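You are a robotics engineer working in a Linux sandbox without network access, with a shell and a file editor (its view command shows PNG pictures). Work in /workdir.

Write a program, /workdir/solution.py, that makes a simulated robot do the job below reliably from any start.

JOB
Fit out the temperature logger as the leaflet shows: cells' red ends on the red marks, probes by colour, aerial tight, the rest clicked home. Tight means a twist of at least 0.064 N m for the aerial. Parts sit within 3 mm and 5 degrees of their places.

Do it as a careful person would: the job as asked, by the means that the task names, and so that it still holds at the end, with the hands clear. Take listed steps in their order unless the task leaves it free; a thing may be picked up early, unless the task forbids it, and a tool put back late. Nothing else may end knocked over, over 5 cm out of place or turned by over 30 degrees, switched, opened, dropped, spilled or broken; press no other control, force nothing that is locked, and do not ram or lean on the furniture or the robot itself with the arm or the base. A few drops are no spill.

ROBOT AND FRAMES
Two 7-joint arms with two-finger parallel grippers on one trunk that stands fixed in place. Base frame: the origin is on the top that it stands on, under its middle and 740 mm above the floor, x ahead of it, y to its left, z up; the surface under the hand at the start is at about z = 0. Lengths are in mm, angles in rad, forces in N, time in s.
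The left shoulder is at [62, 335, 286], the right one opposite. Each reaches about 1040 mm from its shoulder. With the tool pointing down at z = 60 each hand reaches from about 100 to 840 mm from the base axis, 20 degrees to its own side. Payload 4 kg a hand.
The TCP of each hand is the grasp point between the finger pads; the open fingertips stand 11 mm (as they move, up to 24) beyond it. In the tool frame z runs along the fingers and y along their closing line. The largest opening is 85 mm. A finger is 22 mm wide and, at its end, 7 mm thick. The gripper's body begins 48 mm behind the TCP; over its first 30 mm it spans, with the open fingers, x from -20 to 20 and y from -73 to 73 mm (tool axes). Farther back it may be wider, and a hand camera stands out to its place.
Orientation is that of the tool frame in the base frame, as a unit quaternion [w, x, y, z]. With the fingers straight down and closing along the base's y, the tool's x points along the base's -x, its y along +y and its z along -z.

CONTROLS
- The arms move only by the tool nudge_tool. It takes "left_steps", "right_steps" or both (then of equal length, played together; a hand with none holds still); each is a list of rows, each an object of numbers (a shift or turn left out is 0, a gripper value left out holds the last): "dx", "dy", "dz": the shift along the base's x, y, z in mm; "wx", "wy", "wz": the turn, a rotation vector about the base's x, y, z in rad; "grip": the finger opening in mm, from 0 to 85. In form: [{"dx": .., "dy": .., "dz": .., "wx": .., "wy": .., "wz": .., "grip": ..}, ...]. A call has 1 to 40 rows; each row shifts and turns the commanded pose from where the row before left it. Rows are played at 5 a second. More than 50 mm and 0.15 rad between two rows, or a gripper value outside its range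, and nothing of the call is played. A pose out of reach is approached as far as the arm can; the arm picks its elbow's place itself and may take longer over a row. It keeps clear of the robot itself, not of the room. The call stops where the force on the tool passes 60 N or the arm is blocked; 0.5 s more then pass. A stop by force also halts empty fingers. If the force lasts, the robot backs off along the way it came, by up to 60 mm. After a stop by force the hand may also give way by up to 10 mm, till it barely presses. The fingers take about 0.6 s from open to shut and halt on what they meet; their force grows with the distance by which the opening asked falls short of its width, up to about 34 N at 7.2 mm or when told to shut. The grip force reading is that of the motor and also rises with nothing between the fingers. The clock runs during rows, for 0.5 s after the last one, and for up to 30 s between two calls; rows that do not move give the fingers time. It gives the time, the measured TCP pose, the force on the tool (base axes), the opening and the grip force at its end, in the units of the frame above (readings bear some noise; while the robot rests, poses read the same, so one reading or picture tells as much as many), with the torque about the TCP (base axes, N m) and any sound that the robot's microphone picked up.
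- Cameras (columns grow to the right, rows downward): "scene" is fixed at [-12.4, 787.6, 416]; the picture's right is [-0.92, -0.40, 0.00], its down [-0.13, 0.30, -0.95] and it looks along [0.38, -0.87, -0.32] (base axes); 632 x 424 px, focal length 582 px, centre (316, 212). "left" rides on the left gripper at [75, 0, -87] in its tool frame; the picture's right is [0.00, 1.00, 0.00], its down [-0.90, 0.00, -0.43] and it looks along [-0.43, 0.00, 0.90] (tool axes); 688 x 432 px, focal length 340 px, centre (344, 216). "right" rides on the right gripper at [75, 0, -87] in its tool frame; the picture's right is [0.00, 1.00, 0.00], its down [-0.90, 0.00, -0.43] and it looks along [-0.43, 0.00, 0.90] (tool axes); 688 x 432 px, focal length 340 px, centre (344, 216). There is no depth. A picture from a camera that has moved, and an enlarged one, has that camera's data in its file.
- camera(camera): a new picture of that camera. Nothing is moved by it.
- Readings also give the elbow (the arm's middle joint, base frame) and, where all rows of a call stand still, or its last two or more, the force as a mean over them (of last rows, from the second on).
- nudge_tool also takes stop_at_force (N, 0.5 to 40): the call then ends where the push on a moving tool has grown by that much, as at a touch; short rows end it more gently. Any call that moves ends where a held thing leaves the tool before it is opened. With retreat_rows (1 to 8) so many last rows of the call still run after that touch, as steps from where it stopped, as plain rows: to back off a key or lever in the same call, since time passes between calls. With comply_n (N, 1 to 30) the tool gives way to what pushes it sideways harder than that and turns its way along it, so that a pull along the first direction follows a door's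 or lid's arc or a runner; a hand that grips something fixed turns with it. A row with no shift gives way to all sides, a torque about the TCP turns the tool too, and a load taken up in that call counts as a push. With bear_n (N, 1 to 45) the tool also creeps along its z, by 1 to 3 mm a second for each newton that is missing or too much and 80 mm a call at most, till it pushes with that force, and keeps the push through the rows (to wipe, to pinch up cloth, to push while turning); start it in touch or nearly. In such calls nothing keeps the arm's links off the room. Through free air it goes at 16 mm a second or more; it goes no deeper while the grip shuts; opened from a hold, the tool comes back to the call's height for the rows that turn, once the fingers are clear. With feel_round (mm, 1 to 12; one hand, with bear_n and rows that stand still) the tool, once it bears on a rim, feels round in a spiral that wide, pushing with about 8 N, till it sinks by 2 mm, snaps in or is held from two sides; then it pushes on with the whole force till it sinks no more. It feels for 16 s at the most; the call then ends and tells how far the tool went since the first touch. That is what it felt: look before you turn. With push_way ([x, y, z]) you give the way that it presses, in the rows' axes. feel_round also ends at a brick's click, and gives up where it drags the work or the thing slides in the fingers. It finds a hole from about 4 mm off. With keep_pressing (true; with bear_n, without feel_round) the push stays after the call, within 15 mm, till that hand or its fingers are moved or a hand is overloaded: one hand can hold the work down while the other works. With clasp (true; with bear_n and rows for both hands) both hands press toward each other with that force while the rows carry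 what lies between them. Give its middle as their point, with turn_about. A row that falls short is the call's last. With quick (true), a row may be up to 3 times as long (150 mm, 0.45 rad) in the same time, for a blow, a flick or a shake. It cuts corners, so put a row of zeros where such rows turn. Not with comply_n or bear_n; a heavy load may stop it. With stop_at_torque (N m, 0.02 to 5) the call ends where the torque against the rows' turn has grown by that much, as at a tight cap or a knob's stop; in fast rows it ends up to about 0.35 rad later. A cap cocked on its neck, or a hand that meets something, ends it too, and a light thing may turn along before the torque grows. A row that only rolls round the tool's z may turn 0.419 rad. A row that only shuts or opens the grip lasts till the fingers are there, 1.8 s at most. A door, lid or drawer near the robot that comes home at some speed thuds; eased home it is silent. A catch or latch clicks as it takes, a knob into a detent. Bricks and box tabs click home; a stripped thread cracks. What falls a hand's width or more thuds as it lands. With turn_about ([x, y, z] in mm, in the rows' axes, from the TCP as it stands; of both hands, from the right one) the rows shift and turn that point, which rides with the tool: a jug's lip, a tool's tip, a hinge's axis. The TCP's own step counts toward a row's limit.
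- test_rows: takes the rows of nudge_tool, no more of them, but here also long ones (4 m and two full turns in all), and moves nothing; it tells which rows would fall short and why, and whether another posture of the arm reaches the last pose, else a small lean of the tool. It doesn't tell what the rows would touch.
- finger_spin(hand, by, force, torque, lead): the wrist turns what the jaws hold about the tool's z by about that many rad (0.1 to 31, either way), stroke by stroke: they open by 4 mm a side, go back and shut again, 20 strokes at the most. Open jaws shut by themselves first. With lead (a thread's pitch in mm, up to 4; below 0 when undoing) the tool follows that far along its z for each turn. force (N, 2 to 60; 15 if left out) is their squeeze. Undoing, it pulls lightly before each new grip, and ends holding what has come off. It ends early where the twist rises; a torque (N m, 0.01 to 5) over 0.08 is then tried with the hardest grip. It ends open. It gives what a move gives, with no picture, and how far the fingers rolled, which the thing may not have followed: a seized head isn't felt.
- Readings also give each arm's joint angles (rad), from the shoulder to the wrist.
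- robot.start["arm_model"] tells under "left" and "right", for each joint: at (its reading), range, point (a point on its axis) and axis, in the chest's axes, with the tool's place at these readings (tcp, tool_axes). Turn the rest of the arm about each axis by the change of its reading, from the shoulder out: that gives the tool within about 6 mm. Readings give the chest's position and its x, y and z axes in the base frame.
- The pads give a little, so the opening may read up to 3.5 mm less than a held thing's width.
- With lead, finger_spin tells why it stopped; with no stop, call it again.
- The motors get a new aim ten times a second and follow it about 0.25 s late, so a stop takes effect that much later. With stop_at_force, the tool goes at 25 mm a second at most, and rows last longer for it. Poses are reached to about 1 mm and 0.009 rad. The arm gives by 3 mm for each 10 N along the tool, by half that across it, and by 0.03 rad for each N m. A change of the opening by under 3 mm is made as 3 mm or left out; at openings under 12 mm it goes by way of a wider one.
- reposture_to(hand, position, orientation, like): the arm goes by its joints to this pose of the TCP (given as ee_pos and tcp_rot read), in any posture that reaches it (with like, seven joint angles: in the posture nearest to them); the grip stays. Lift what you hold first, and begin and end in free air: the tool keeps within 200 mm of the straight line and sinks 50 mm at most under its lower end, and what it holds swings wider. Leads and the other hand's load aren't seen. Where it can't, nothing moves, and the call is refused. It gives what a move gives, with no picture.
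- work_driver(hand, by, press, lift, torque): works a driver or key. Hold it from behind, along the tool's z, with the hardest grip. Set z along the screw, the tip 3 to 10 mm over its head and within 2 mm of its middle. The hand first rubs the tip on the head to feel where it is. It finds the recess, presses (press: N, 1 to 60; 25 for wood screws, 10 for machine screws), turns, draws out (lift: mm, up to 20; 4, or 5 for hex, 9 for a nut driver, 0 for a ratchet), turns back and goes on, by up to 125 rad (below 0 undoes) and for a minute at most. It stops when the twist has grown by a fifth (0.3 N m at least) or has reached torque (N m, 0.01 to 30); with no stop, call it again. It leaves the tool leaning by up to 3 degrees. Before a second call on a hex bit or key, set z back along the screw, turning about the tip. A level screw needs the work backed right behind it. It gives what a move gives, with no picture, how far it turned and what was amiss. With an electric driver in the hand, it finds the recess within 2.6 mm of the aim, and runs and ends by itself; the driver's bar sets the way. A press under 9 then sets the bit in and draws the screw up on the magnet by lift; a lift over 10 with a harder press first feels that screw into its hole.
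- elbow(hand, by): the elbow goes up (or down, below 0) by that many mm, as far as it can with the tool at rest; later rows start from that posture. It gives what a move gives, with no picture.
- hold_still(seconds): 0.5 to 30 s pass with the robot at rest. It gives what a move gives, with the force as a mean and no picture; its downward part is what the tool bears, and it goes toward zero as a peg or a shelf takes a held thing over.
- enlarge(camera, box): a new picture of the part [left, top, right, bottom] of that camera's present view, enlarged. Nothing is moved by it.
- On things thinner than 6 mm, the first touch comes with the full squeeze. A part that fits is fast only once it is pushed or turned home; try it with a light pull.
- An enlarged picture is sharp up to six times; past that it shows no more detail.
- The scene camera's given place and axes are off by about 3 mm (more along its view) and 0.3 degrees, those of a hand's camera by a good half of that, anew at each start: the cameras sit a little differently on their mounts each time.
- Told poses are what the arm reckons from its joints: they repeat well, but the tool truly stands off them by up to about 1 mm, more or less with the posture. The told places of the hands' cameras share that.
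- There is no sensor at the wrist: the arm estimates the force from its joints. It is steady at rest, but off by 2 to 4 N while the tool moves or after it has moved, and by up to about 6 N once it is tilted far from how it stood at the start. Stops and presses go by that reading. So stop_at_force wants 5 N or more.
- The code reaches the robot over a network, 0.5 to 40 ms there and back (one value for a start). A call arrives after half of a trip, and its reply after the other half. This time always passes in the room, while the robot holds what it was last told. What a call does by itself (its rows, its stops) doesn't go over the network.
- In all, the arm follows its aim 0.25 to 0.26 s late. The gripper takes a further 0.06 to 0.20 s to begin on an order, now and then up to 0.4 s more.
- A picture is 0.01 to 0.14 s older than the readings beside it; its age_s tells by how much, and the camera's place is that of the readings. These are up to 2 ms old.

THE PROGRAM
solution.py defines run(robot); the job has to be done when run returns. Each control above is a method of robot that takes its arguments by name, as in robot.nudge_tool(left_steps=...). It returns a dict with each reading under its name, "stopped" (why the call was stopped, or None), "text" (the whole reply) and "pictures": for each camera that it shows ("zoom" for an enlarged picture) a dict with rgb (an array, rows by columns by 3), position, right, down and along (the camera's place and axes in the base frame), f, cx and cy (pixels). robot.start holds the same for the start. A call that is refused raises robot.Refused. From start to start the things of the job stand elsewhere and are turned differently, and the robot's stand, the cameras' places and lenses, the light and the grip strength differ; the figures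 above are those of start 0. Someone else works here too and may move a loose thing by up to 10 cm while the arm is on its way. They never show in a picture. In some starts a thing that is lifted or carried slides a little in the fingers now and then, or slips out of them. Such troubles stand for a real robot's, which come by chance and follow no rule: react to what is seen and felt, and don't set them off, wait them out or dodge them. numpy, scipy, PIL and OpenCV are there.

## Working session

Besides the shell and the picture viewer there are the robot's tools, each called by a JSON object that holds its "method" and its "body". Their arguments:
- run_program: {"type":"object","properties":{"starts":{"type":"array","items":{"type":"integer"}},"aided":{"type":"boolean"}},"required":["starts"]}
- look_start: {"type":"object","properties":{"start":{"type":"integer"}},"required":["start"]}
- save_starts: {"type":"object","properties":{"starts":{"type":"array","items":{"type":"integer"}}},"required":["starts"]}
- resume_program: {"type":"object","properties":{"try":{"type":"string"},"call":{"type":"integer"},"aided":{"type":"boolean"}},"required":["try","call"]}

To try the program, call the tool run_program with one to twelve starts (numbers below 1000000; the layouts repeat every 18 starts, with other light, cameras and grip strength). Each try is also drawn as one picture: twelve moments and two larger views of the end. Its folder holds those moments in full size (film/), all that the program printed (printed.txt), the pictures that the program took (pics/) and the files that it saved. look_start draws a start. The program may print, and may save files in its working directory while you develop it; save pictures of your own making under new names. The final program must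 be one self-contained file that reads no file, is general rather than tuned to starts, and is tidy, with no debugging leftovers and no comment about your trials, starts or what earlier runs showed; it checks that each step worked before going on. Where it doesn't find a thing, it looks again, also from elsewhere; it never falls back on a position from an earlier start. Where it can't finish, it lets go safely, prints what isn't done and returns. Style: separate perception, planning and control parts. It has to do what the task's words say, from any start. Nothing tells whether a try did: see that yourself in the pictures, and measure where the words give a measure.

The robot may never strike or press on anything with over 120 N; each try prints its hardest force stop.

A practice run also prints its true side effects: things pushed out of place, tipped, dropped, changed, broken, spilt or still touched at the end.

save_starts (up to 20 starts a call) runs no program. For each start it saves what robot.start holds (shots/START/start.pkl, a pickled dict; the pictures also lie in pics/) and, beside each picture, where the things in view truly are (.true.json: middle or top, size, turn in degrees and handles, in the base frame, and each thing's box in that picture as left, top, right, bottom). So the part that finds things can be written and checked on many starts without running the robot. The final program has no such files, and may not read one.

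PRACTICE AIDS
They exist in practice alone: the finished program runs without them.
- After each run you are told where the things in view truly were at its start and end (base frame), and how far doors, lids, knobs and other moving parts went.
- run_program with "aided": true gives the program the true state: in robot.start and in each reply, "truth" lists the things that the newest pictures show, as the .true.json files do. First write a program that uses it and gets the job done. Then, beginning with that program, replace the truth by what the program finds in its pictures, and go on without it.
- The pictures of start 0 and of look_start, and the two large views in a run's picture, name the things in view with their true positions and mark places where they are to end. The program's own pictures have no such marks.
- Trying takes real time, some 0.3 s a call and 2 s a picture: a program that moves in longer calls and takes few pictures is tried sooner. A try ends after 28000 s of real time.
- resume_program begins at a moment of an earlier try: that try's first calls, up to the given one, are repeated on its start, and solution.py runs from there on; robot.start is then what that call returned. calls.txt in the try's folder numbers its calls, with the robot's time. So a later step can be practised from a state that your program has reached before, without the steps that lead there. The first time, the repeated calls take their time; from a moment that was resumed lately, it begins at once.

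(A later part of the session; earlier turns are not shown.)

```bash
cd /workdir; mkdir -p dev view; cat > dev/list.py <<'E'
import json,pickle,sys
for s in range(18):
    t=json.load(open(f'shots/{s}/pics/000_scene.true.json'))['things']
    d=pickle.load(open(f'shots/{s}/start.pkl','rb'))
    print('---',s,d['left_ee_pos'],d['right_ee_pos'],d['chest position'],d['pictures']['scene']['position'],d['pictures']['scene']['f'],d['pictures']['left']['f'])
    for x in t: print('  ',x['name'].ljust(16),x['centre'],x['size'],x['yaw'],x['tilt'],x['foot_top_z'])
E
python3 dev/list.py
```

```text
--- 0 [455.1, 66.5, 260.1] [415.4, -350.2, 271.6] [-0.1, -0.0, 285.8] [-12.4 787.6 416. ] 582.5 340.4
   logger case      [352.0, 6.0, 29.0] [214.0, 154.0, 57.0] -100.0 0 [0.0, 57.0]
   lithium cell     [343.0, 308.0, 23.0] [50.0, 26.0, 26.0] -3.0 0 [10.0, 36.0]
   lithium cell     [263.0, 113.0, 13.0] [50.0, 26.0, 26.0] 163.0 12 [-2.0, 29.0]
   battery cover    [440.0, 303.0, 28.0] [128.0, 42.0, 32.0] -118.0 4 [10.0, 45.0]
   display module   [260.0, -161.0, 12.0] [54.0, 34.0, 24.0] 24.0 29 [-7.0, 30.0]
   memory stick     [369.0, -217.0, 16.0] [19.0, 12.0, 45.0] 150.0 90 [10.0, 22.0]
   aerial           [351.0, -304.0, 53.0] [18.0, 18.0, 85.0] -96.0 0 [10.0, 95.0]
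   red probe        [411.0, -240.0, 55.0] [16.0, 16.0, 86.0] -96.0 0 [12.0, 98.0]
   yellow probe     [404.0, -316.0, 55.0] [16.0, 16.0, 86.0] -96.0 0 [12.0, 98.0]
   green probe      [415.0, -203.0, 55.0] [16.0, 16.0, 86.0] -96.0 0 [12.0, 98.0]
   purple probe     [407.0, -278.0, 55.0] [16.0, 16.0, 86.0] -96.0 0 [12.0, 98.0]
   logger leaflet   [587.0, -47.0, 133.0] [420.0, 193.0, 265.0] -94.0 0 [0.0, 265.0]
   probe board      [352.0, -254.0, 13.0] [170.0, 170.0, 26.0] -96.0 0 [0.0, 26.0]
   battery board    [376.0, 272.0, 7.0] [160.0, 170.0, 14.0] -93.0 0 [0.0, 14.0]
--- 1 [434.9, 148.7, 314.8] [468.3, -276.6, 282.0] [-0.1, -0.0, 286.0] [ -68.8  -44.  1084.7] 548.4 340.4
   logger case      [172.0, 111.0, 29.0] [214.0, 154.0, 57.0] 69.0 0 [0.0, 57.0]
   lithium cell     [233.0, 525.0, 13.0] [50.0, 26.0, 26.0] -180.0 56 [-5.0, 31.0]
   lithium cell     [316.0, 365.0, 23.0] [50.0, 26.0, 26.0] 4.0 80 [8.0, 38.0]
   battery cover    [337.0, 423.0, 27.0] [128.0, 42.0, 32.0] 143.0 4 [7.0, 47.0]
   display module   [235.0, -100.0, 22.0] [54.0, 34.0, 24.0] -54.0 29 [3.0, 40.0]
   memory stick     [333.0, -251.0, 6.0] [19.0, 12.0, 45.0] -113.0 90 [0.0, 12.0]
   aerial           [233.0, -191.0, 53.0] [18.0, 18.0, 85.0] -90.0 0 [10.0, 95.0]
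   red probe        [287.0, -122.0, 55.0] [16.0, 16.0, 86.0] -90.0 0 [12.0, 98.0]
   yellow probe     [287.0, -198.0, 55.0] [16.0, 16.0, 86.0] -90.0 0 [12.0, 98.0]
   green probe      [287.0, -84.0, 55.0] [16.0, 16.0, 86.0] -90.0 0 [12.0, 98.0]
   purple probe     [287.0, -160.0, 55.0] [16.0, 16.0, 86.0] -90.0 0 [12.0, 98.0]
   logger leaflet   [510.0, 15.0, 133.0] [420.0, 193.0, 265.0] -92.0 0 [0.0, 265.0]
   probe board      [229.0, -141.0, 13.0] [170.0, 170.0, 26.0] -90.0 0 [0.0, 26.0]
   battery board    [278.0, 354.0, 7.0] [160.0, 170.0, 14.0] -81.0 0 [0.0, 14.0]
--- 2 [436.3, 145.6, 324.1] [463.6, -283.4, 291.2] [-0.0, -0.0, 285.9] [-336.2 -941.3  683.5] 582.5 340.4
   logger case      [213.0, 102.0, 29.0] [214.0, 154.0, 57.0] -156.0 0 [0.0, 57.0]
   lithium cell     [237.0, 416.0, 23.0] [50.0, 26.0, 26.0] 136.0 0 [10.0, 36.0]
   lithium cell     [196.0, 283.0, 23.0] [50.0, 26.0, 26.0] -85.0 0 [10.0, 36.0]
   battery cover    [329.0, 416.0, 26.0] [128.0, 42.0, 32.0] 75.0 10 [0.0, 52.0]
   memory stick     [350.0, -185.0, 6.0] [19.0, 12.0, 45.0] -24.0 90 [0.0, 12.0]
   aerial           [241.0, -197.0, 53.0] [18.0, 18.0, 85.0] -98.0 0 [10.0, 95.0]
   red probe        [304.0, -136.0, 55.0] [16.0, 16.0, 86.0] -98.0 0 [12.0, 98.0]
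   yellow probe     [293.0, -211.0, 55.0] [16.0, 16.0, 86.0] -98.0 0 [12.0, 98.0]
   green probe      [309.0, -98.0, 55.0] [16.0, 16.0, 86.0] -98.0 0 [12.0, 98.0]
   purple probe     [298.0, -173.0, 55.0] [16.0, 16.0, 86.0] -98.0 0 [12.0, 98.0]
   logger leaflet   [494.0, 194.0, 133.0] [420.0, 193.0, 265.0] -94.0 0 [0.0, 265.0]
   probe board      [244.0, -147.0, 13.0] [170.0, 170.0, 26.0] -98.0 0 [0.0, 26.0]
   battery board    [262.0, 342.0, 7.0] [160.0, 170.0, 14.0] -79.0 0 [0.0, 14.0]
--- 3 [540.9, 54.1, 290.9] [420.6, -343.9, 337.0] [-0.1, -0.0, 286.0] [ -55.5 1028.3  624.5] 582.5 340.4
   logger case      [278.0, 12.0, 29.0] [214.0, 154.0, 57.0] 100.0 0 [0.0, 57.0]
   lithium cell     [341.0, 291.0, 23.0] [50.0, 26.0, 26.0] -12.0 0 [10.0, 36.0]
   lithium cell     [317.0, 195.0, 23.0] [50.0, 26.0, 26.0] 0.0 11 [8.0, 38.0]
   battery cover    [413.0, 241.0, 26.0] [128.0, 42.0, 32.0] -102.0 0 [10.0, 42.0]
   display module   [278.0, -184.0, 17.0] [54.0, 34.0, 24.0] 16.0 90 [0.0, 34.0]
   memory stick     [438.0, -170.0, 13.0] [19.0, 12.0, 45.0] 80.0 105 [0.0, 25.0]
   aerial           [373.0, -311.0, 53.0] [18.0, 18.0, 85.0] -78.0 0 [10.0, 95.0]
   red probe        [411.0, -232.0, 55.0] [16.0, 16.0, 86.0] -78.0 0 [12.0, 98.0]
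   yellow probe     [427.0, -306.0, 55.0] [16.0, 16.0, 86.0] -78.0 0 [12.0, 98.0]
   green probe      [403.0, -195.0, 55.0] [16.0, 16.0, 86.0] -78.0 0 [12.0, 98.0]
   purple probe     [419.0, -269.0, 55.0] [16.0, 16.0, 86.0] -78.0 0 [12.0, 98.0]
   logger leaflet   [606.0, -29.0, 133.0] [420.0, 193.0, 265.0] -97.0 0 [0.0, 265.0]
   probe board      [359.0, -263.0, 13.0] [170.0, 170.0, 26.0] -78.0 0 [0.0, 26.0]
   battery board    [368.0, 250.0, 7.0] [160.0, 170.0, 14.0] -102.0 0 [0.0, 14.0]
--- 4 [459.6, 16.2, 361.5] [428.7, -422.5, 347.1] [-0.1, 0.2, 285.8] [ 151.1 -840.2  550.3] 582.5 340.4
   logger case      [307.0, -5.0, 29.0] [214.0, 154.0, 57.0] -151.0 0 [0.0, 57.0]
   lithium cell     [334.0, 390.0, 13.0] [50.0, 26.0, 26.0] -5.0 45 [-5.0, 31.0]
   lithium cell     [334.0, 296.0, 23.0] [50.0, 26.0, 26.0] -11.0 0 [10.0, 36.0]
   battery cover    [418.0, 302.0, 28.0] [128.0, 42.0, 32.0] 90.0 4 [10.0, 45.0]
   display module   [354.0, -155.0, 17.0] [54.0, 34.0, 24.0] 175.0 90 [0.0, 34.0]
   memory stick     [280.0, -164.0, 6.0] [19.0, 12.0, 45.0] -33.0 90 [0.0, 12.0]
   aerial           [367.0, -322.0, 53.0] [18.0, 18.0, 85.0] -95.0 0 [10.0, 95.0]
   red probe        [426.0, -258.0, 55.0] [16.0, 16.0, 86.0] -95.0 0 [12.0, 98.0]
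   yellow probe     [420.0, -333.0, 55.0] [16.0, 16.0, 86.0] -95.0 0 [12.0, 98.0]
   green probe      [430.0, -220.0, 55.0] [16.0, 16.0, 86.0] -95.0 0 [12.0, 98.0]
   purple probe     [423.0, -296.0, 55.0] [16.0, 16.0, 86.0] -95.0 0 [12.0, 98.0]
   logger leaflet   [595.0, 3.0, 133.0] [420.0, 193.0, 265.0] -85.0 0 [0.0, 265.0]
   probe board      [367.0, -272.0, 13.0] [170.0, 170.0, 26.0] -95.0 0 [0.0, 26.0]
--- 5 [459.6, 20.3, 361.5] [483.4, -391.0, 271.1] [0.1, -0.1, 285.9] [  66.1 -869.6  333.8] 582.5 340.4
   logger case      [302.0, 64.0, 29.0] [214.0, 154.0, 57.0] 96.0 0 [0.0, 57.0]
   lithium cell     [269.0, 347.0, 23.0] [50.0, 26.0, 26.0] 21.0 0 [10.0, 36.0]
   lithium cell     [312.0, 244.0, 23.0] [50.0, 26.0, 26.0] 159.0 0 [10.0, 36.0]
   battery cover    [367.0, 317.0, 28.0] [128.0, 42.0, 32.0] 94.0 4 [10.0, 45.0]
   display module   [225.0, -187.0, 22.0] [54.0, 34.0, 24.0] -84.0 0 [10.0, 34.0]
   memory stick     [316.0, -219.0, 16.0] [19.0, 12.0, 45.0] 57.0 90 [10.0, 22.0]
   aerial           [303.0, -262.0, 53.0] [18.0, 18.0, 85.0] -87.0 0 [10.0, 95.0]
   red probe        [353.0, -190.0, 55.0] [16.0, 16.0, 86.0] -87.0 0 [12.0, 98.0]
   yellow probe     [358.0, -266.0, 55.0] [16.0, 16.0, 86.0] -87.0 0 [12.0, 98.0]
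   green probe      [351.0, -152.0, 55.0] [16.0, 16.0, 86.0] -87.0 0 [12.0, 98.0]
   purple probe     [356.0, -228.0, 55.0] [16.0, 16.0, 86.0] -87.0 0 [12.0, 98.0]
   logger leaflet   [524.0, -25.0, 133.0] [420.0, 193.0, 265.0] -87.0 0 [0.0, 265.0]
   probe board      [297.0, -212.0, 13.0] [170.0, 170.0, 26.0] -87.0 0 [0.0, 26.0]
--- 6 [427.7, 169.6, 318.0] [466.7, -277.6, 282.6] [-0.1, -0.0, 285.9] [-172.5 1238.9  404. ] 582.5 340.4
   logger case      [366.0, 88.0, 29.0] [214.0, 154.0, 57.0] -72.0 0 [0.0, 57.0]
   lithium cell     [323.0, 399.0, 23.0] [50.0, 26.0, 26.0] -2.0 0 [10.0, 36.0]
   lithium cell     [281.0, 319.0, 23.0] [50.0, 26.0, 26.0] -65.0 0 [10.0, 36.0]
   battery cover    [456.0, 417.0, 21.0] [128.0, 42.0, 32.0] 124.0 15 [0.0, 41.0]
   display module   [355.0, -109.0, 22.0] [54.0, 34.0, 24.0] -114.0 29 [3.0, 40.0]
   memory stick     [259.0, -106.0, 6.0] [19.0, 12.0, 45.0] 159.0 90 [0.0, 12.0]
   aerial           [349.0, -208.0, 53.0] [18.0, 18.0, 85.0] -98.0 0 [10.0, 95.0]
   red probe        [413.0, -147.0, 55.0] [16.0, 16.0, 86.0] -98.0 0 [12.0, 98.0]
   yellow probe     [402.0, -223.0, 55.0] [16.0, 16.0, 86.0] -98.0 0 [12.0, 98.0]
   green probe      [418.0, -110.0, 55.0] [16.0, 16.0, 86.0] -98.0 0 [12.0, 98.0]
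   purple probe     [407.0, -185.0, 55.0] [16.0, 16.0, 86.0] -98.0 0 [12.0, 98.0]
   logger leaflet   [586.0, 80.0, 133.0] [420.0, 193.0, 265.0] -90.0 0 [0.0, 265.0]
   probe board      [353.0, -158.0, 13.0] [170.0, 170.0, 26.0] -98.0 0 [0.0, 26.0]
   battery board    [357.0, 362.0, 7.0] [160.0, 170.0, 14.0] -92.0 0 [0.0, 14.0]
--- 7 [459.4, 1.3, 361.7] [408.0, -409.2, 355.6] [-0.0, -0.1, 286.0] [  3.7 862.5 339.6] 582.5 340.4
   logger case      [336.0, -35.0, 29.0] [214.0, 154.0, 57.0] 58.0 0 [0.0, 57.0]
   lithium cell     [342.0, 395.0, 13.0] [50.0, 26.0, 26.0] -177.0 123 [-5.0, 31.0]
   lithium cell     [302.0, 180.0, 23.0] [50.0, 26.0, 26.0] -90.0 0 [10.0, 36.0]
   battery cover    [454.0, 272.0, 21.0] [128.0, 42.0, 32.0] -75.0 15 [0.0, 42.0]
   display module   [362.0, -310.0, 22.0] [54.0, 34.0, 24.0] -110.0 0 [10.0, 34.0]
   memory stick     [348.0, -229.0, 13.0] [19.0, 12.0, 45.0] -155.0 105 [0.0, 25.0]
   aerial           [365.0, -376.0, 53.0] [18.0, 18.0, 85.0] -87.0 0 [10.0, 95.0]
   red probe        [415.0, -304.0, 55.0] [16.0, 16.0, 86.0] -87.0 0 [12.0, 98.0]
   yellow probe     [419.0, -380.0, 55.0] [16.0, 16.0, 86.0] -87.0 0 [12.0, 98.0]
   green probe      [413.0, -266.0, 55.0] [16.0, 16.0, 86.0] -87.0 0 [12.0, 98.0]
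   purple probe     [417.0, -342.0, 55.0] [16.0, 16.0, 86.0] -87.0 0 [12.0, 98.0]
   logger leaflet   [588.0, -46.0, 133.0] [420.0, 193.0, 265.0] -89.0 0 [0.0, 265.0]
   probe board      [358.0, -326.0, 13.0] [170.0, 170.0, 26.0] -87.0 0 [0.0, 26.0]
   battery board    [364.0, 203.0, 7.0] [160.0, 170.0, 14.0] -89.0 0 [0.0, 14.0]
--- 8 [451.2, 90.0, 264.3] [469.1, -274.7, 323.0] [0.1, 0.0, 285.8] [-18.7 804.6 452.8] 582.5 340.4
   logger case      [338.0, 96.0, 29.0] [214.0, 154.0, 57.0] -158.0 0 [0.0, 57.0]
   lithium cell     [367.0, 357.0, 23.0] [50.0, 26.0, 26.0] 69.0 0 [10.0, 36.0]
   lithium cell     [261.0, 256.0, 13.0] [50.0, 26.0, 26.0] 131.0 86 [-1.0, 27.0]
   battery cover    [451.0, 297.0, 23.0] [128.0, 42.0, 32.0] 89.0 12 [0.0, 47.0]
   display module   [278.0, -134.0, 22.0] [54.0, 34.0, 24.0] -149.0 29 [3.0, 40.0]
   memory stick     [395.0, -263.0, 6.0] [19.0, 12.0, 45.0] 59.0 90 [0.0, 12.0]
   aerial           [362.0, -205.0, 53.0] [18.0, 18.0, 85.0] -90.0 0 [10.0, 95.0]
   red probe        [416.0, -136.0, 55.0] [16.0, 16.0, 86.0] -90.0 0 [12.0, 98.0]
   yellow probe     [416.0, -212.0, 55.0] [16.0, 16.0, 86.0] -90.0 0 [12.0, 98.0]
   green probe      [416.0, -98.0, 55.0] [16.0, 16.0, 86.0] -90.0 0 [12.0, 98.0]
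   purple probe     [416.0, -174.0, 55.0] [16.0, 16.0, 86.0] -90.0 0 [12.0, 98.0]
   logger leaflet   [613.0, 68.0, 133.0] [420.0, 193.0, 265.0] -96.0 0 [0.0, 265.0]
   probe board      [358.0, -155.0, 13.0] [170.0, 170.0, 26.0] -90.0 0 [0.0, 26.0]
   battery board    [370.0, 351.0, 7.0] [160.0, 170.0, 14.0] -92.0 0 [0.0, 14.0]
--- 9 [456.9, 50.3, 258.5] [436.2, -406.4, 352.0] [0.0, 0.2, 285.7] [  -75.  -1180.9   519.3] 582.5 340.4
   logger case      [299.0, 4.0, 29.0] [214.0, 154.0, 57.0] 162.0 0 [0.0, 57.0]
   lithium cell     [317.0, 276.0, 23.0] [50.0, 26.0, 26.0] -5.0 0 [10.0, 36.0]
   lithium cell     [267.0, 214.0, 23.0] [50.0, 26.0, 26.0] -67.0 0 [10.0, 36.0]
   battery cover    [392.0, 280.0, 26.0] [128.0, 42.0, 32.0] -108.0 0 [10.0, 42.0]
   display module   [255.0, -238.0, 17.0] [54.0, 34.0, 24.0] -90.0 90 [0.0, 34.0]
   memory stick     [452.0, -241.0, 6.0] [19.0, 12.0, 45.0] -4.0 90 [0.0, 12.0]
   aerial           [361.0, -319.0, 53.0] [18.0, 18.0, 85.0] -89.0 0 [10.0, 95.0]
   red probe        [413.0, -249.0, 55.0] [16.0, 16.0, 86.0] -89.0 0 [12.0, 98.0]
   yellow probe     [415.0, -325.0, 55.0] [16.0, 16.0, 86.0] -89.0 0 [12.0, 98.0]
   green probe      [412.0, -211.0, 55.0] [16.0, 16.0, 86.0] -89.0 0 [12.0, 98.0]
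   purple probe     [414.0, -287.0, 55.0] [16.0, 16.0, 86.0] -89.0 0 [12.0, 98.0]
   logger leaflet   [587.0, 116.0, 133.0] [420.0, 193.0, 265.0] -81.0 0 [0.0, 265.0]
   battery board    [349.0, 238.0, 7.0] [160.0, 170.0, 14.0] -95.0 0 [0.0, 14.0]
   probe board      [356.0, -269.0, 13.0] [170.0, 170.0, 26.0] -89.0 0 [0.0, 26.0]
--- 10 [424.8, 176.6, 359.2] [465.4, -280.6, 358.7] [0.0, 0.0, 285.8] [  50.3 -752.3  415.6] 582.5 340.4
   logger case      [301.0, 89.0, 29.0] [214.0, 154.0, 57.0] -79.0 0 [0.0, 57.0]
   lithium cell     [392.0, 478.0, 13.0] [50.0, 26.0, 26.0] -20.0 9 [-2.0, 28.0]
   lithium cell     [342.0, 271.0, 23.0] [50.0, 26.0, 26.0] 12.0 0 [10.0, 36.0]
   battery cover    [425.0, 382.0, 28.0] [128.0, 42.0, 32.0] -103.0 4 [10.0, 45.0]
   display module   [321.0, -151.0, 22.0] [54.0, 34.0, 24.0] 146.0 29 [3.0, 40.0]
   memory stick     [457.0, -183.0, 6.0] [19.0, 12.0, 45.0] 11.0 90 [0.0, 12.0]
   aerial           [364.0, -198.0, 53.0] [18.0, 18.0, 85.0] -88.0 0 [10.0, 95.0]
   red probe        [416.0, -127.0, 55.0] [16.0, 16.0, 86.0] -88.0 0 [12.0, 98.0]
   yellow probe     [418.0, -203.0, 55.0] [16.0, 16.0, 86.0] -88.0 0 [12.0, 98.0]
   green probe      [414.0, -89.0, 55.0] [16.0, 16.0, 86.0] -88.0 0 [12.0, 98.0]
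   purple probe     [417.0, -165.0, 55.0] [16.0, 16.0, 86.0] -88.0 0 [12.0, 98.0]
   logger leaflet   [582.0, 164.0, 133.0] [420.0, 193.0, 265.0] -87.0 0 [0.0, 265.0]
   probe board      [358.0, -148.0, 13.0] [170.0, 170.0, 26.0] -88.0 0 [0.0, 26.0]
   battery board    [365.0, 350.0, 7.0] [160.0, 170.0, 14.0] -89.0 0 [0.0, 14.0]
--- 11 [437.0, 143.9, 320.8] [423.1, -179.0, 307.6] [-0.1, 0.2, 285.8] [ -26.  1165.9  564.2] 582.5 340.4
   logger case      [322.0, 122.0, 29.0] [214.0, 154.0, 57.0] 141.0 0 [0.0, 57.0]
   lithium cell     [336.0, 421.0, 23.0] [50.0, 26.0, 26.0] 15.0 0 [10.0, 36.0]
   lithium cell     [335.0, 312.0, 23.0] [50.0, 26.0, 26.0] 179.0 0 [10.0, 36.0]
   battery cover    [446.0, 367.0, 26.0] [128.0, 42.0, 32.0] 166.0 0 [10.0, 42.0]
   display module   [351.0, -102.0, 22.0] [54.0, 34.0, 24.0] -70.0 29 [3.0, 40.0]
   memory stick     [389.0, -55.0, 9.0] [19.0, 12.0, 45.0] 13.0 72 [-3.0, 22.0]
   aerial           [351.0, -214.0, 53.0] [18.0, 18.0, 85.0] -89.0 0 [10.0, 95.0]
   red probe        [404.0, -144.0, 55.0] [16.0, 16.0, 86.0] -89.0 0 [12.0, 98.0]
   yellow probe     [406.0, -220.0, 55.0] [16.0, 16.0, 86.0] -89.0 0 [12.0, 98.0]
   green probe      [403.0, -106.0, 55.0] [16.0, 16.0, 86.0] -89.0 0 [12.0, 98.0]
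   purple probe     [405.0, -182.0, 55.0] [16.0, 16.0, 86.0] -89.0 0 [12.0, 98.0]
   logger leaflet   [607.0, 67.0, 133.0] [420.0, 193.0, 265.0] -94.0 0 [0.0, 265.0]
   probe board      [347.0, -164.0, 13.0] [170.0, 170.0, 26.0] -89.0 0 [0.0, 26.0]
   battery board    [370.0, 346.0, 7.0] [160.0, 170.0, 14.0] -91.0 0 [0.0, 14.0]
--- 12 [424.9, 175.2, 298.4] [382.5, -255.3, 356.3] [0.1, 0.1, 285.8] [ -621.8 -1135.2   826.1] 582.5 340.4
   logger case      [304.0, 76.0, 29.0] [214.0, 154.0, 57.0] -72.0 0 [0.0, 57.0]
   lithium cell     [282.0, 422.0, 23.0] [50.0, 26.0, 26.0] 131.0 0 [10.0, 36.0]
   lithium cell     [278.0, 358.0, 23.0] [50.0, 26.0, 26.0] -2.0 112 [6.0, 40.0]
   battery cover    [370.0, 395.0, 26.0] [128.0, 42.0, 32.0] -72.0 0 [10.0, 42.0]
   display module   [318.0, -100.0, 22.0] [54.0, 34.0, 24.0] 77.0 0 [10.0, 34.0]
   memory stick     [267.0, -274.0, 6.0] [19.0, 12.0, 45.0] 114.0 90 [0.0, 12.0]
   aerial           [312.0, -205.0, 53.0] [18.0, 18.0, 85.0] -90.0 0 [10.0, 95.0]
   red probe        [366.0, -136.0, 55.0] [16.0, 16.0, 86.0] -90.0 0 [12.0, 98.0]
   yellow probe     [366.0, -212.0, 55.0] [16.0, 16.0, 86.0] -90.0 0 [12.0, 98.0]
   green probe      [366.0, -98.0, 55.0] [16.0, 16.0, 86.0] -90.0 0 [12.0, 98.0]
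   purple probe     [366.0, -174.0, 55.0] [16.0, 16.0, 86.0] -90.0 0 [12.0, 98.0]
   logger leaflet   [538.0, 113.0, 133.0] [420.0, 193.0, 265.0] -89.0 0 [0.0, 265.0]
   battery board    [318.0, 349.0, 7.0] [160.0, 170.0, 14.0] -89.0 0 [0.0, 14.0]
   probe board      [308.0, -155.0, 13.0] [170.0, 170.0, 26.0] -90.0 0 [0.0, 26.0]
--- 13 [457.5, -51.3, 362.2] [448.8, -465.3, 316.7] [0.1, 0.2, 285.7] [-765.4 1314.4  791.7] 582.5 340.4
   logger case      [191.0, -31.0, 29.0] [214.0, 154.0, 57.0] 17.0 0 [0.0, 57.0]
   lithium cell     [231.0, 441.0, 13.0] [50.0, 26.0, 26.0] -166.0 180 [0.0, 26.0]
   lithium cell     [251.0, 168.0, 23.0] [50.0, 26.0, 26.0] -174.0 0 [10.0, 36.0]
   battery cover    [322.0, 233.0, 26.0] [128.0, 42.0, 32.0] -95.0 0 [10.0, 42.0]
   display module   [274.0, -197.0, 22.0] [54.0, 34.0, 24.0] -99.0 0 [10.0, 34.0]
   aerial           [285.0, -296.0, 53.0] [18.0, 18.0, 85.0] -84.0 0 [10.0, 95.0]
   red probe        [331.0, -222.0, 55.0] [16.0, 16.0, 86.0] -84.0 0 [12.0, 98.0]
   yellow probe     [339.0, -298.0, 55.0] [16.0, 16.0, 86.0] -84.0 0 [12.0, 98.0]
   green probe      [327.0, -184.0, 55.0] [16.0, 16.0, 86.0] -84.0 0 [12.0, 98.0]
   purple probe     [335.0, -260.0, 55.0] [16.0, 16.0, 86.0] -84.0 0 [12.0, 98.0]
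   logger leaflet   [522.0, 86.0, 133.0] [420.0, 193.0, 265.0] -87.0 0 [0.0, 265.0]
   probe board      [275.0, -247.0, 13.0] [170.0, 170.0, 26.0] -84.0 0 [0.0, 26.0]
--- 14 [459.2, 6.1, 361.5] [448.8, -480.2, 304.8] [0.1, 0.1, 285.8] [-501.8  786.7  649.9] 582.5 340.4
   logger case      [289.0, -28.0, 29.0] [214.0, 154.0, 57.0] -136.0 0 [0.0, 57.0]
   lithium cell     [277.0, 285.0, 23.0] [50.0, 26.0, 26.0] -2.0 0 [10.0, 36.0]
   battery cover    [401.0, 225.0, 22.0] [128.0, 42.0, 32.0] -95.0 15 [0.0, 45.0]
   display module   [222.0, -238.0, 22.0] [54.0, 34.0, 24.0] 128.0 29 [3.0, 40.0]
   memory stick     [407.0, -321.0, 10.0] [19.0, 12.0, 45.0] -87.0 90 [0.0, 19.0]
   aerial           [309.0, -312.0, 53.0] [18.0, 18.0, 85.0] -85.0 0 [10.0, 95.0]
   red probe        [357.0, -238.0, 55.0] [16.0, 16.0, 86.0] -85.0 0 [12.0, 98.0]
   yellow probe     [363.0, -314.0, 55.0] [16.0, 16.0, 86.0] -85.0 0 [12.0, 98.0]
   green probe      [354.0, -201.0, 55.0] [16.0, 16.0, 86.0] -85.0 0 [12.0, 98.0]
   purple probe     [360.0, -276.0, 55.0] [16.0, 16.0, 86.0] -85.0 0 [12.0, 98.0]
   logger leaflet   [565.0, 0.0, 133.0] [420.0, 193.0, 265.0] -95.0 0 [0.0, 265.0]
   probe board      [301.0, -262.0, 13.0] [170.0, 170.0, 26.0] -85.0 0 [0.0, 26.0]
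--- 15 [456.2, 57.3, 251.9] [449.1, -372.2, 287.8] [-0.1, 0.0, 285.8] [ 19.6 811.7 448.8] 582.5 340.4
   logger case      [249.0, 23.0, 29.0] [214.0, 154.0, 57.0] 150.0 0 [0.0, 57.0]
   lithium cell     [278.0, 340.0, 23.0] [50.0, 26.0, 26.0] 0.0 0 [10.0, 36.0]
   lithium cell     [249.0, 241.0, 23.0] [50.0, 26.0, 26.0] 160.0 0 [10.0, 36.0]
   battery cover    [335.0, 244.0, 28.0] [128.0, 42.0, 32.0] -113.0 4 [10.0, 45.0]
   display module   [299.0, -204.0, 22.0] [54.0, 34.0, 24.0] -125.0 29 [3.0, 40.0]
   memory stick     [283.0, -295.0, 16.0] [19.0, 12.0, 45.0] -78.0 90 [10.0, 22.0]
   aerial           [325.0, -262.0, 53.0] [18.0, 18.0, 85.0] -78.0 0 [10.0, 95.0]
   red probe        [364.0, -184.0, 55.0] [16.0, 16.0, 86.0] -78.0 0 [12.0, 98.0]
   yellow probe     [380.0, -258.0, 55.0] [16.0, 16.0, 86.0] -78.0 0 [12.0, 98.0]
   green probe      [357.0, -146.0, 55.0] [16.0, 16.0, 86.0] -78.0 0 [12.0, 98.0]
   purple probe     [372.0, -221.0, 55.0] [16.0, 16.0, 86.0] -78.0 0 [12.0, 98.0]
   logger leaflet   [537.0, 151.0, 133.0] [420.0, 193.0, 265.0] -86.0 0 [0.0, 265.0]
   probe board      [311.0, -214.0, 13.0] [170.0, 170.0, 26.0] -78.0 0 [0.0, 26.0]
   battery board    [313.0, 305.0, 7.0] [160.0, 170.0, 14.0] -90.0 0 [0.0, 14.0]
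--- 16 [436.0, 143.9, 261.7] [454.2, -298.4, 322.3] [0.1, 0.0, 286.0] [  17.2 -764.8  392.5] 582.5 340.4
   logger case      [284.0, 68.0, 29.0] [214.0, 154.0, 57.0] -78.0 0 [0.0, 57.0]
   lithium cell     [298.0, 401.0, 23.0] [50.0, 26.0, 26.0] -7.0 0 [10.0, 36.0]
   lithium cell     [339.0, 291.0, 23.0] [50.0, 26.0, 26.0] 83.0 0 [10.0, 36.0]
   battery cover    [365.0, 409.0, 28.0] [128.0, 42.0, 32.0] -92.0 4 [10.0, 45.0]
   display module   [333.0, -109.0, 22.0] [54.0, 34.0, 24.0] 94.0 0 [10.0, 34.0]
   memory stick     [275.0, -209.0, 35.0] [19.0, 12.0, 45.0] -95.0 0 [12.0, 57.0]
   aerial           [327.0, -214.0, 53.0] [18.0, 18.0, 85.0] -95.0 0 [10.0, 95.0]
   red probe        [387.0, -150.0, 55.0] [16.0, 16.0, 86.0] -95.0 0 [12.0, 98.0]
   yellow probe     [380.0, -226.0, 55.0] [16.0, 16.0, 86.0] -95.0 0 [12.0, 98.0]
   green probe      [390.0, -112.0, 55.0] [16.0, 16.0, 86.0] -95.0 0 [12.0, 98.0]
   purple probe     [383.0, -188.0, 55.0] [16.0, 16.0, 86.0] -95.0 0 [12.0, 98.0]
   logger leaflet   [552.0, 42.0, 133.0] [420.0, 193.0, 265.0] -85.0 0 [0.0, 265.0]
   battery board    [328.0, 362.0, 7.0] [160.0, 170.0, 14.0] -97.0 0 [0.0, 14.0]
   probe board      [327.0, -164.0, 13.0] [170.0, 170.0, 26.0] -95.0 0 [0.0, 26.0]
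--- 17 [436.6, 143.9, 309.0] [519.3, -353.1, 307.8] [-0.0, 0.0, 285.7] [ 96.5 986.6 364.8] 582.5 340.4
   logger case      [271.0, 109.0, 29.0] [214.0, 154.0, 57.0] 22.0 0 [0.0, 57.0]
   lithium cell     [344.0, 391.0, 23.0] [50.0, 26.0, 26.0] -2.0 0 [10.0, 36.0]
   lithium cell     [378.0, 237.0, 13.0] [50.0, 26.0, 26.0] -128.0 151 [-4.0, 31.0]
   battery cover    [447.0, 422.0, 27.0] [128.0, 42.0, 32.0] 122.0 4 [8.0, 47.0]
   display module   [254.0, -124.0, 12.0] [54.0, 34.0, 24.0] 51.0 29 [-7.0, 30.0]
   memory stick     [354.0, -188.0, 16.0] [19.0, 12.0, 45.0] 107.0 90 [10.0, 22.0]
   aerial           [381.0, -221.0, 53.0] [18.0, 18.0, 85.0] -84.0 0 [10.0, 95.0]
   red probe        [428.0, -147.0, 55.0] [16.0, 16.0, 86.0] -84.0 0 [12.0, 98.0]
   yellow probe     [436.0, -223.0, 55.0] [16.0, 16.0, 86.0] -84.0 0 [12.0, 98.0]
   green probe      [425.0, -110.0, 55.0] [16.0, 16.0, 86.0] -84.0 0 [12.0, 98.0]
   purple probe     [432.0, -185.0, 55.0] [16.0, 16.0, 86.0] -84.0 0 [12.0, 98.0]
   logger leaflet   [620.0, 95.0, 133.0] [420.0, 193.0, 265.0] -91.0 0 [0.0, 265.0]
   battery board    [378.0, 355.0, 7.0] [160.0, 170.0, 14.0] -92.0 0 [0.0, 14.0]
   probe board      [372.0, -172.0, 13.0] [170.0, 170.0, 26.0] -84.0 0 [0.0, 26.0]
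```

```bash
cd /workdir; cat > dev/mont.py <<'E'
import pickle,numpy as np,cv2,sys
def mont(starts,cam,out,cols=3):
    ims=[]
    for s in starts:
        d=pickle.load(open(f'shots/{s}/start.pkl','rb'))
        im=d['pictures'][cam]['rgb'].copy()
        cv2.putText(im,str(s),(5,25),0,0.9,(255,255,0),2)
        ims.append(im)
    while len(ims)%cols: ims.append(ims[0]*0)
    m=np.vstack([np.hstack(ims[i:i+cols]) for i in range(0,len(ims),cols)])
    cv2.imwrite(out,m[...,::-1])
mont(range(9),'scene','view/sc0.png')
mont(range(9,18),'scene','view/sc1.png')
E
python3 dev/mont.py
```

```text
(no output)
```

View /workdir/view/sc0.png

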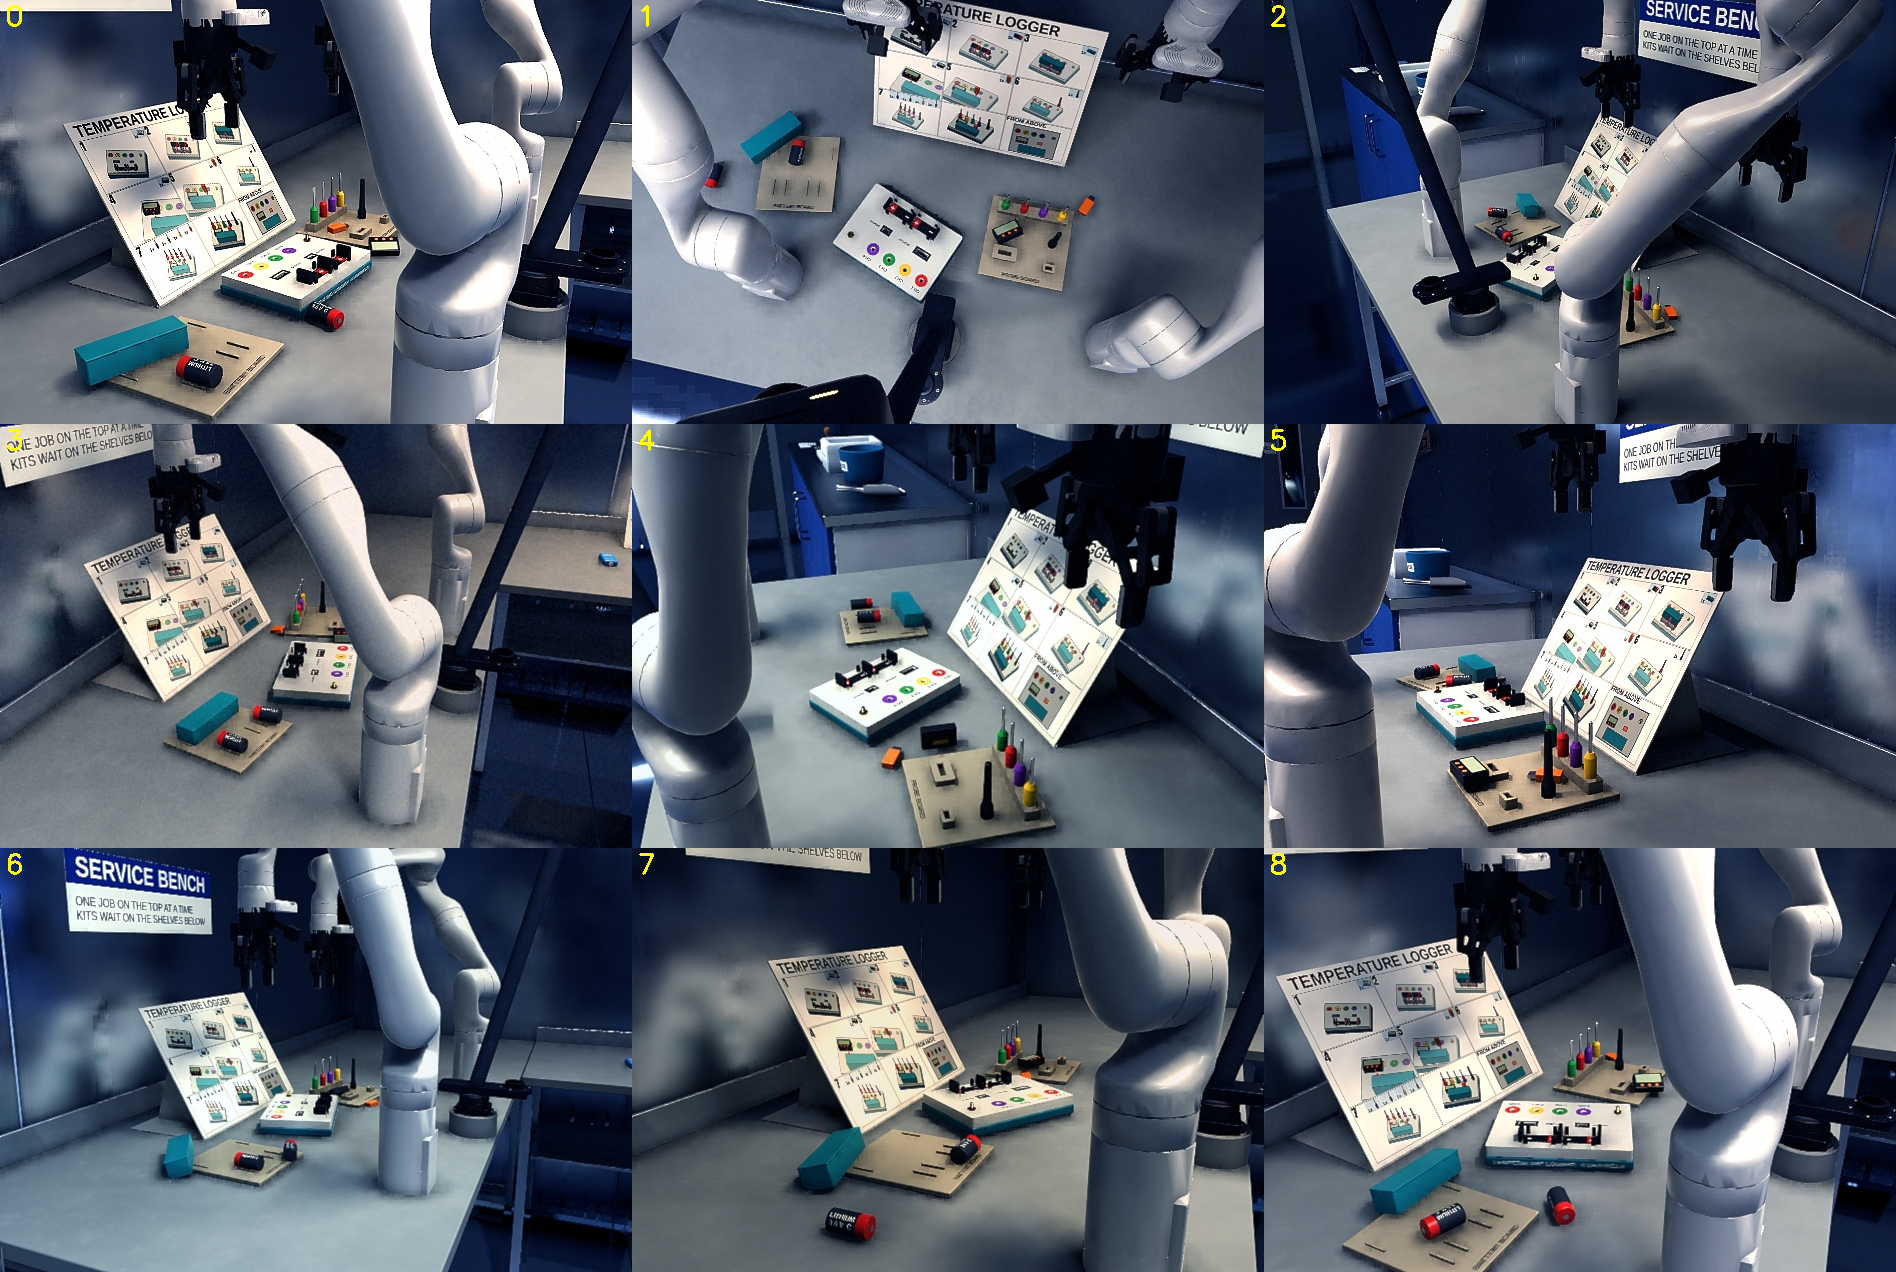

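View /workdir/view/sc1.png

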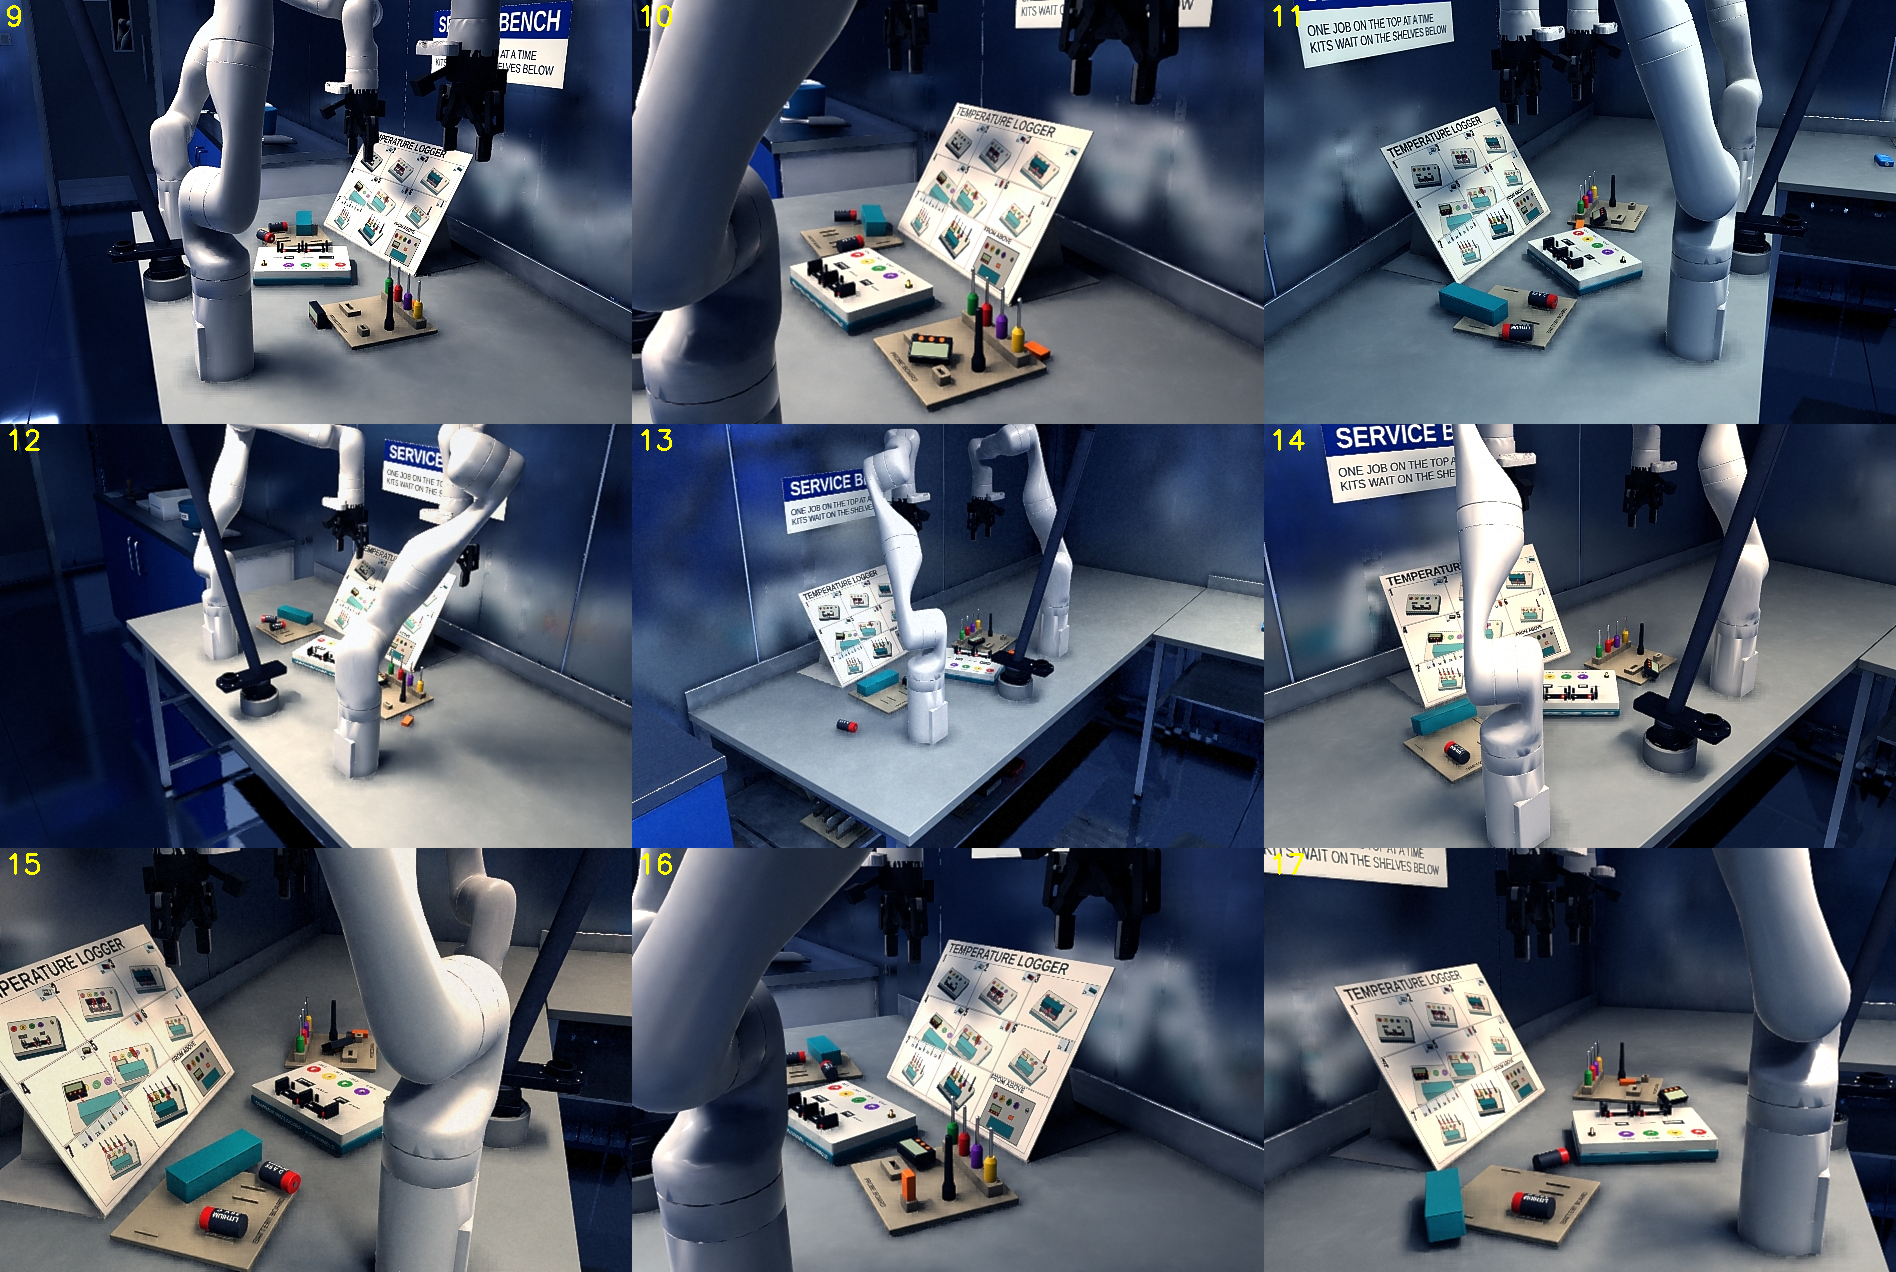

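```bash
cd /workdir; cat > dev/lib0.py <<'E'
import numpy as np, cv2, json, pickle
from scipy.spatial.transform import Rotation as Rot
def quat2R(q): return Rot.from_quat([q[1],q[2],q[3],q[0]]).as_matrix()
def R2quat(R):
    q=Rot.from_matrix(R).as_quat(); return [q[3],q[0],q[1],q[2]]
def Rz(a): return Rot.from_rotvec([0,0,a]).as_matrix()
def Ry(a): return Rot.from_rotvec([0,a,0]).as_matrix()
def Rx(a): return Rot.from_rotvec([a,0,0]).as_matrix()
DOWN=np.diag([-1.,1,-1])
CAMP=np.array([75.,0,-87]); CAMA=np.array([-0.43,0,0.903])
class Bot:
    def __init__(s,robot):
        s.r=robot; s.last=robot.start; s.n=0
    def upd(s,o):
        if 'left_ee_pos' in o: s.last=o
        return o
    def pose(s,h): return np.array(s.last[h+'_ee_pos'],float),quat2R(s.last[h+'_tcp_rot'])
    def rows(s,h,p,R,step=45,rstep=0.14,grip=None):
        p0,R0=s.pose(h)
        d=np.array(p)-p0; w=Rot.from_matrix(R@R0.T).as_rotvec()
        n=int(max(1,np.ceil(np.linalg.norm(d)/step),np.ceil(np.linalg.norm(w)/rstep)))
        row=dict(dx=d[0]/n,dy=d[1]/n,dz=d[2]/n,wx=w[0]/n,wy=w[1]/n,wz=w[2]/n)
        row={k:float(v) for k,v in row.items()}
        if grip is not None: row['grip']=float(grip)
        return [dict(row) for _ in range(n)]
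    def nudge(s,h,rows,**k):
        return s.upd(s.r.nudge_tool(**{h+'_steps':rows},**k))
    def move(s,h,p,R,step=45,rstep=0.14,grip=None,**k):
        rows=s.rows(h,p,R,step,rstep,grip)
        while rows:
            o=s.nudge(h,rows[:40],**k); rows=rows[40:]
            if o['stopped']: print('STOP',o['stopped']); break
        p1,R1=s.pose(h)
        print('move',h,np.round(p,1),'err',np.round(p1-p,1),np.round(Rot.from_matrix(R1@R.T).as_rotvec(),3),'F',o[h+'_contact_force'],'t',o['time_s'])
        return o
    def look_pose(s,target,dist,R):
        c=np.array(target)-R@CAMA*dist
        return c-R@CAMP
    def pic(s,c): return s.upd(s.r.camera(camera=c))['pictures'][c]
E
cat > dev/e1.py <<'E'
def run(robot):
    b=Bot(robot)
    T={t['name']:t for t in robot.start['truth']} if isinstance(robot.start['truth'],list) else robot.start['truth']
    print(robot.start['truth'])
    L=np.array(T['logger leaflet']['centre']); C=np.array(T['logger case']['centre'])
    R=Ry(-0.55)@DOWN
    p=b.look_pose(L+[-10,0,10],330,R)
    o=b.move('left',p,R)
    print(o['text']); print(o.keys(), o['pictures'].keys())
    o=robot.camera(camera='left'); print(o['text'], o.keys())
    for box in ([100,50,344,216],[344,50,588,216],[100,216,344,400],[344,216,588,400]):
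        o=robot.enlarge(camera='left',box=box); z=o['pictures']['zoom']; print(o['text'],{k:(v.shape if k=='rgb' else v) for k,v in z.items()})
    R=Ry(0.44)@DOWN
    p=b.look_pose(C,260,R)
    b.move('left',p,R)
    o=robot.camera(camera='left')
    for box in ([200,100,488,330],):
        o=robot.enlarge(camera='left',box=box); z=o['pictures']['zoom']; print(o['text'],{k:(v.shape if k=='rgb' else v) for k,v in z.items()})
E
cat dev/lib0.py dev/e1.py > solution.py
```

```text
(no output)
```

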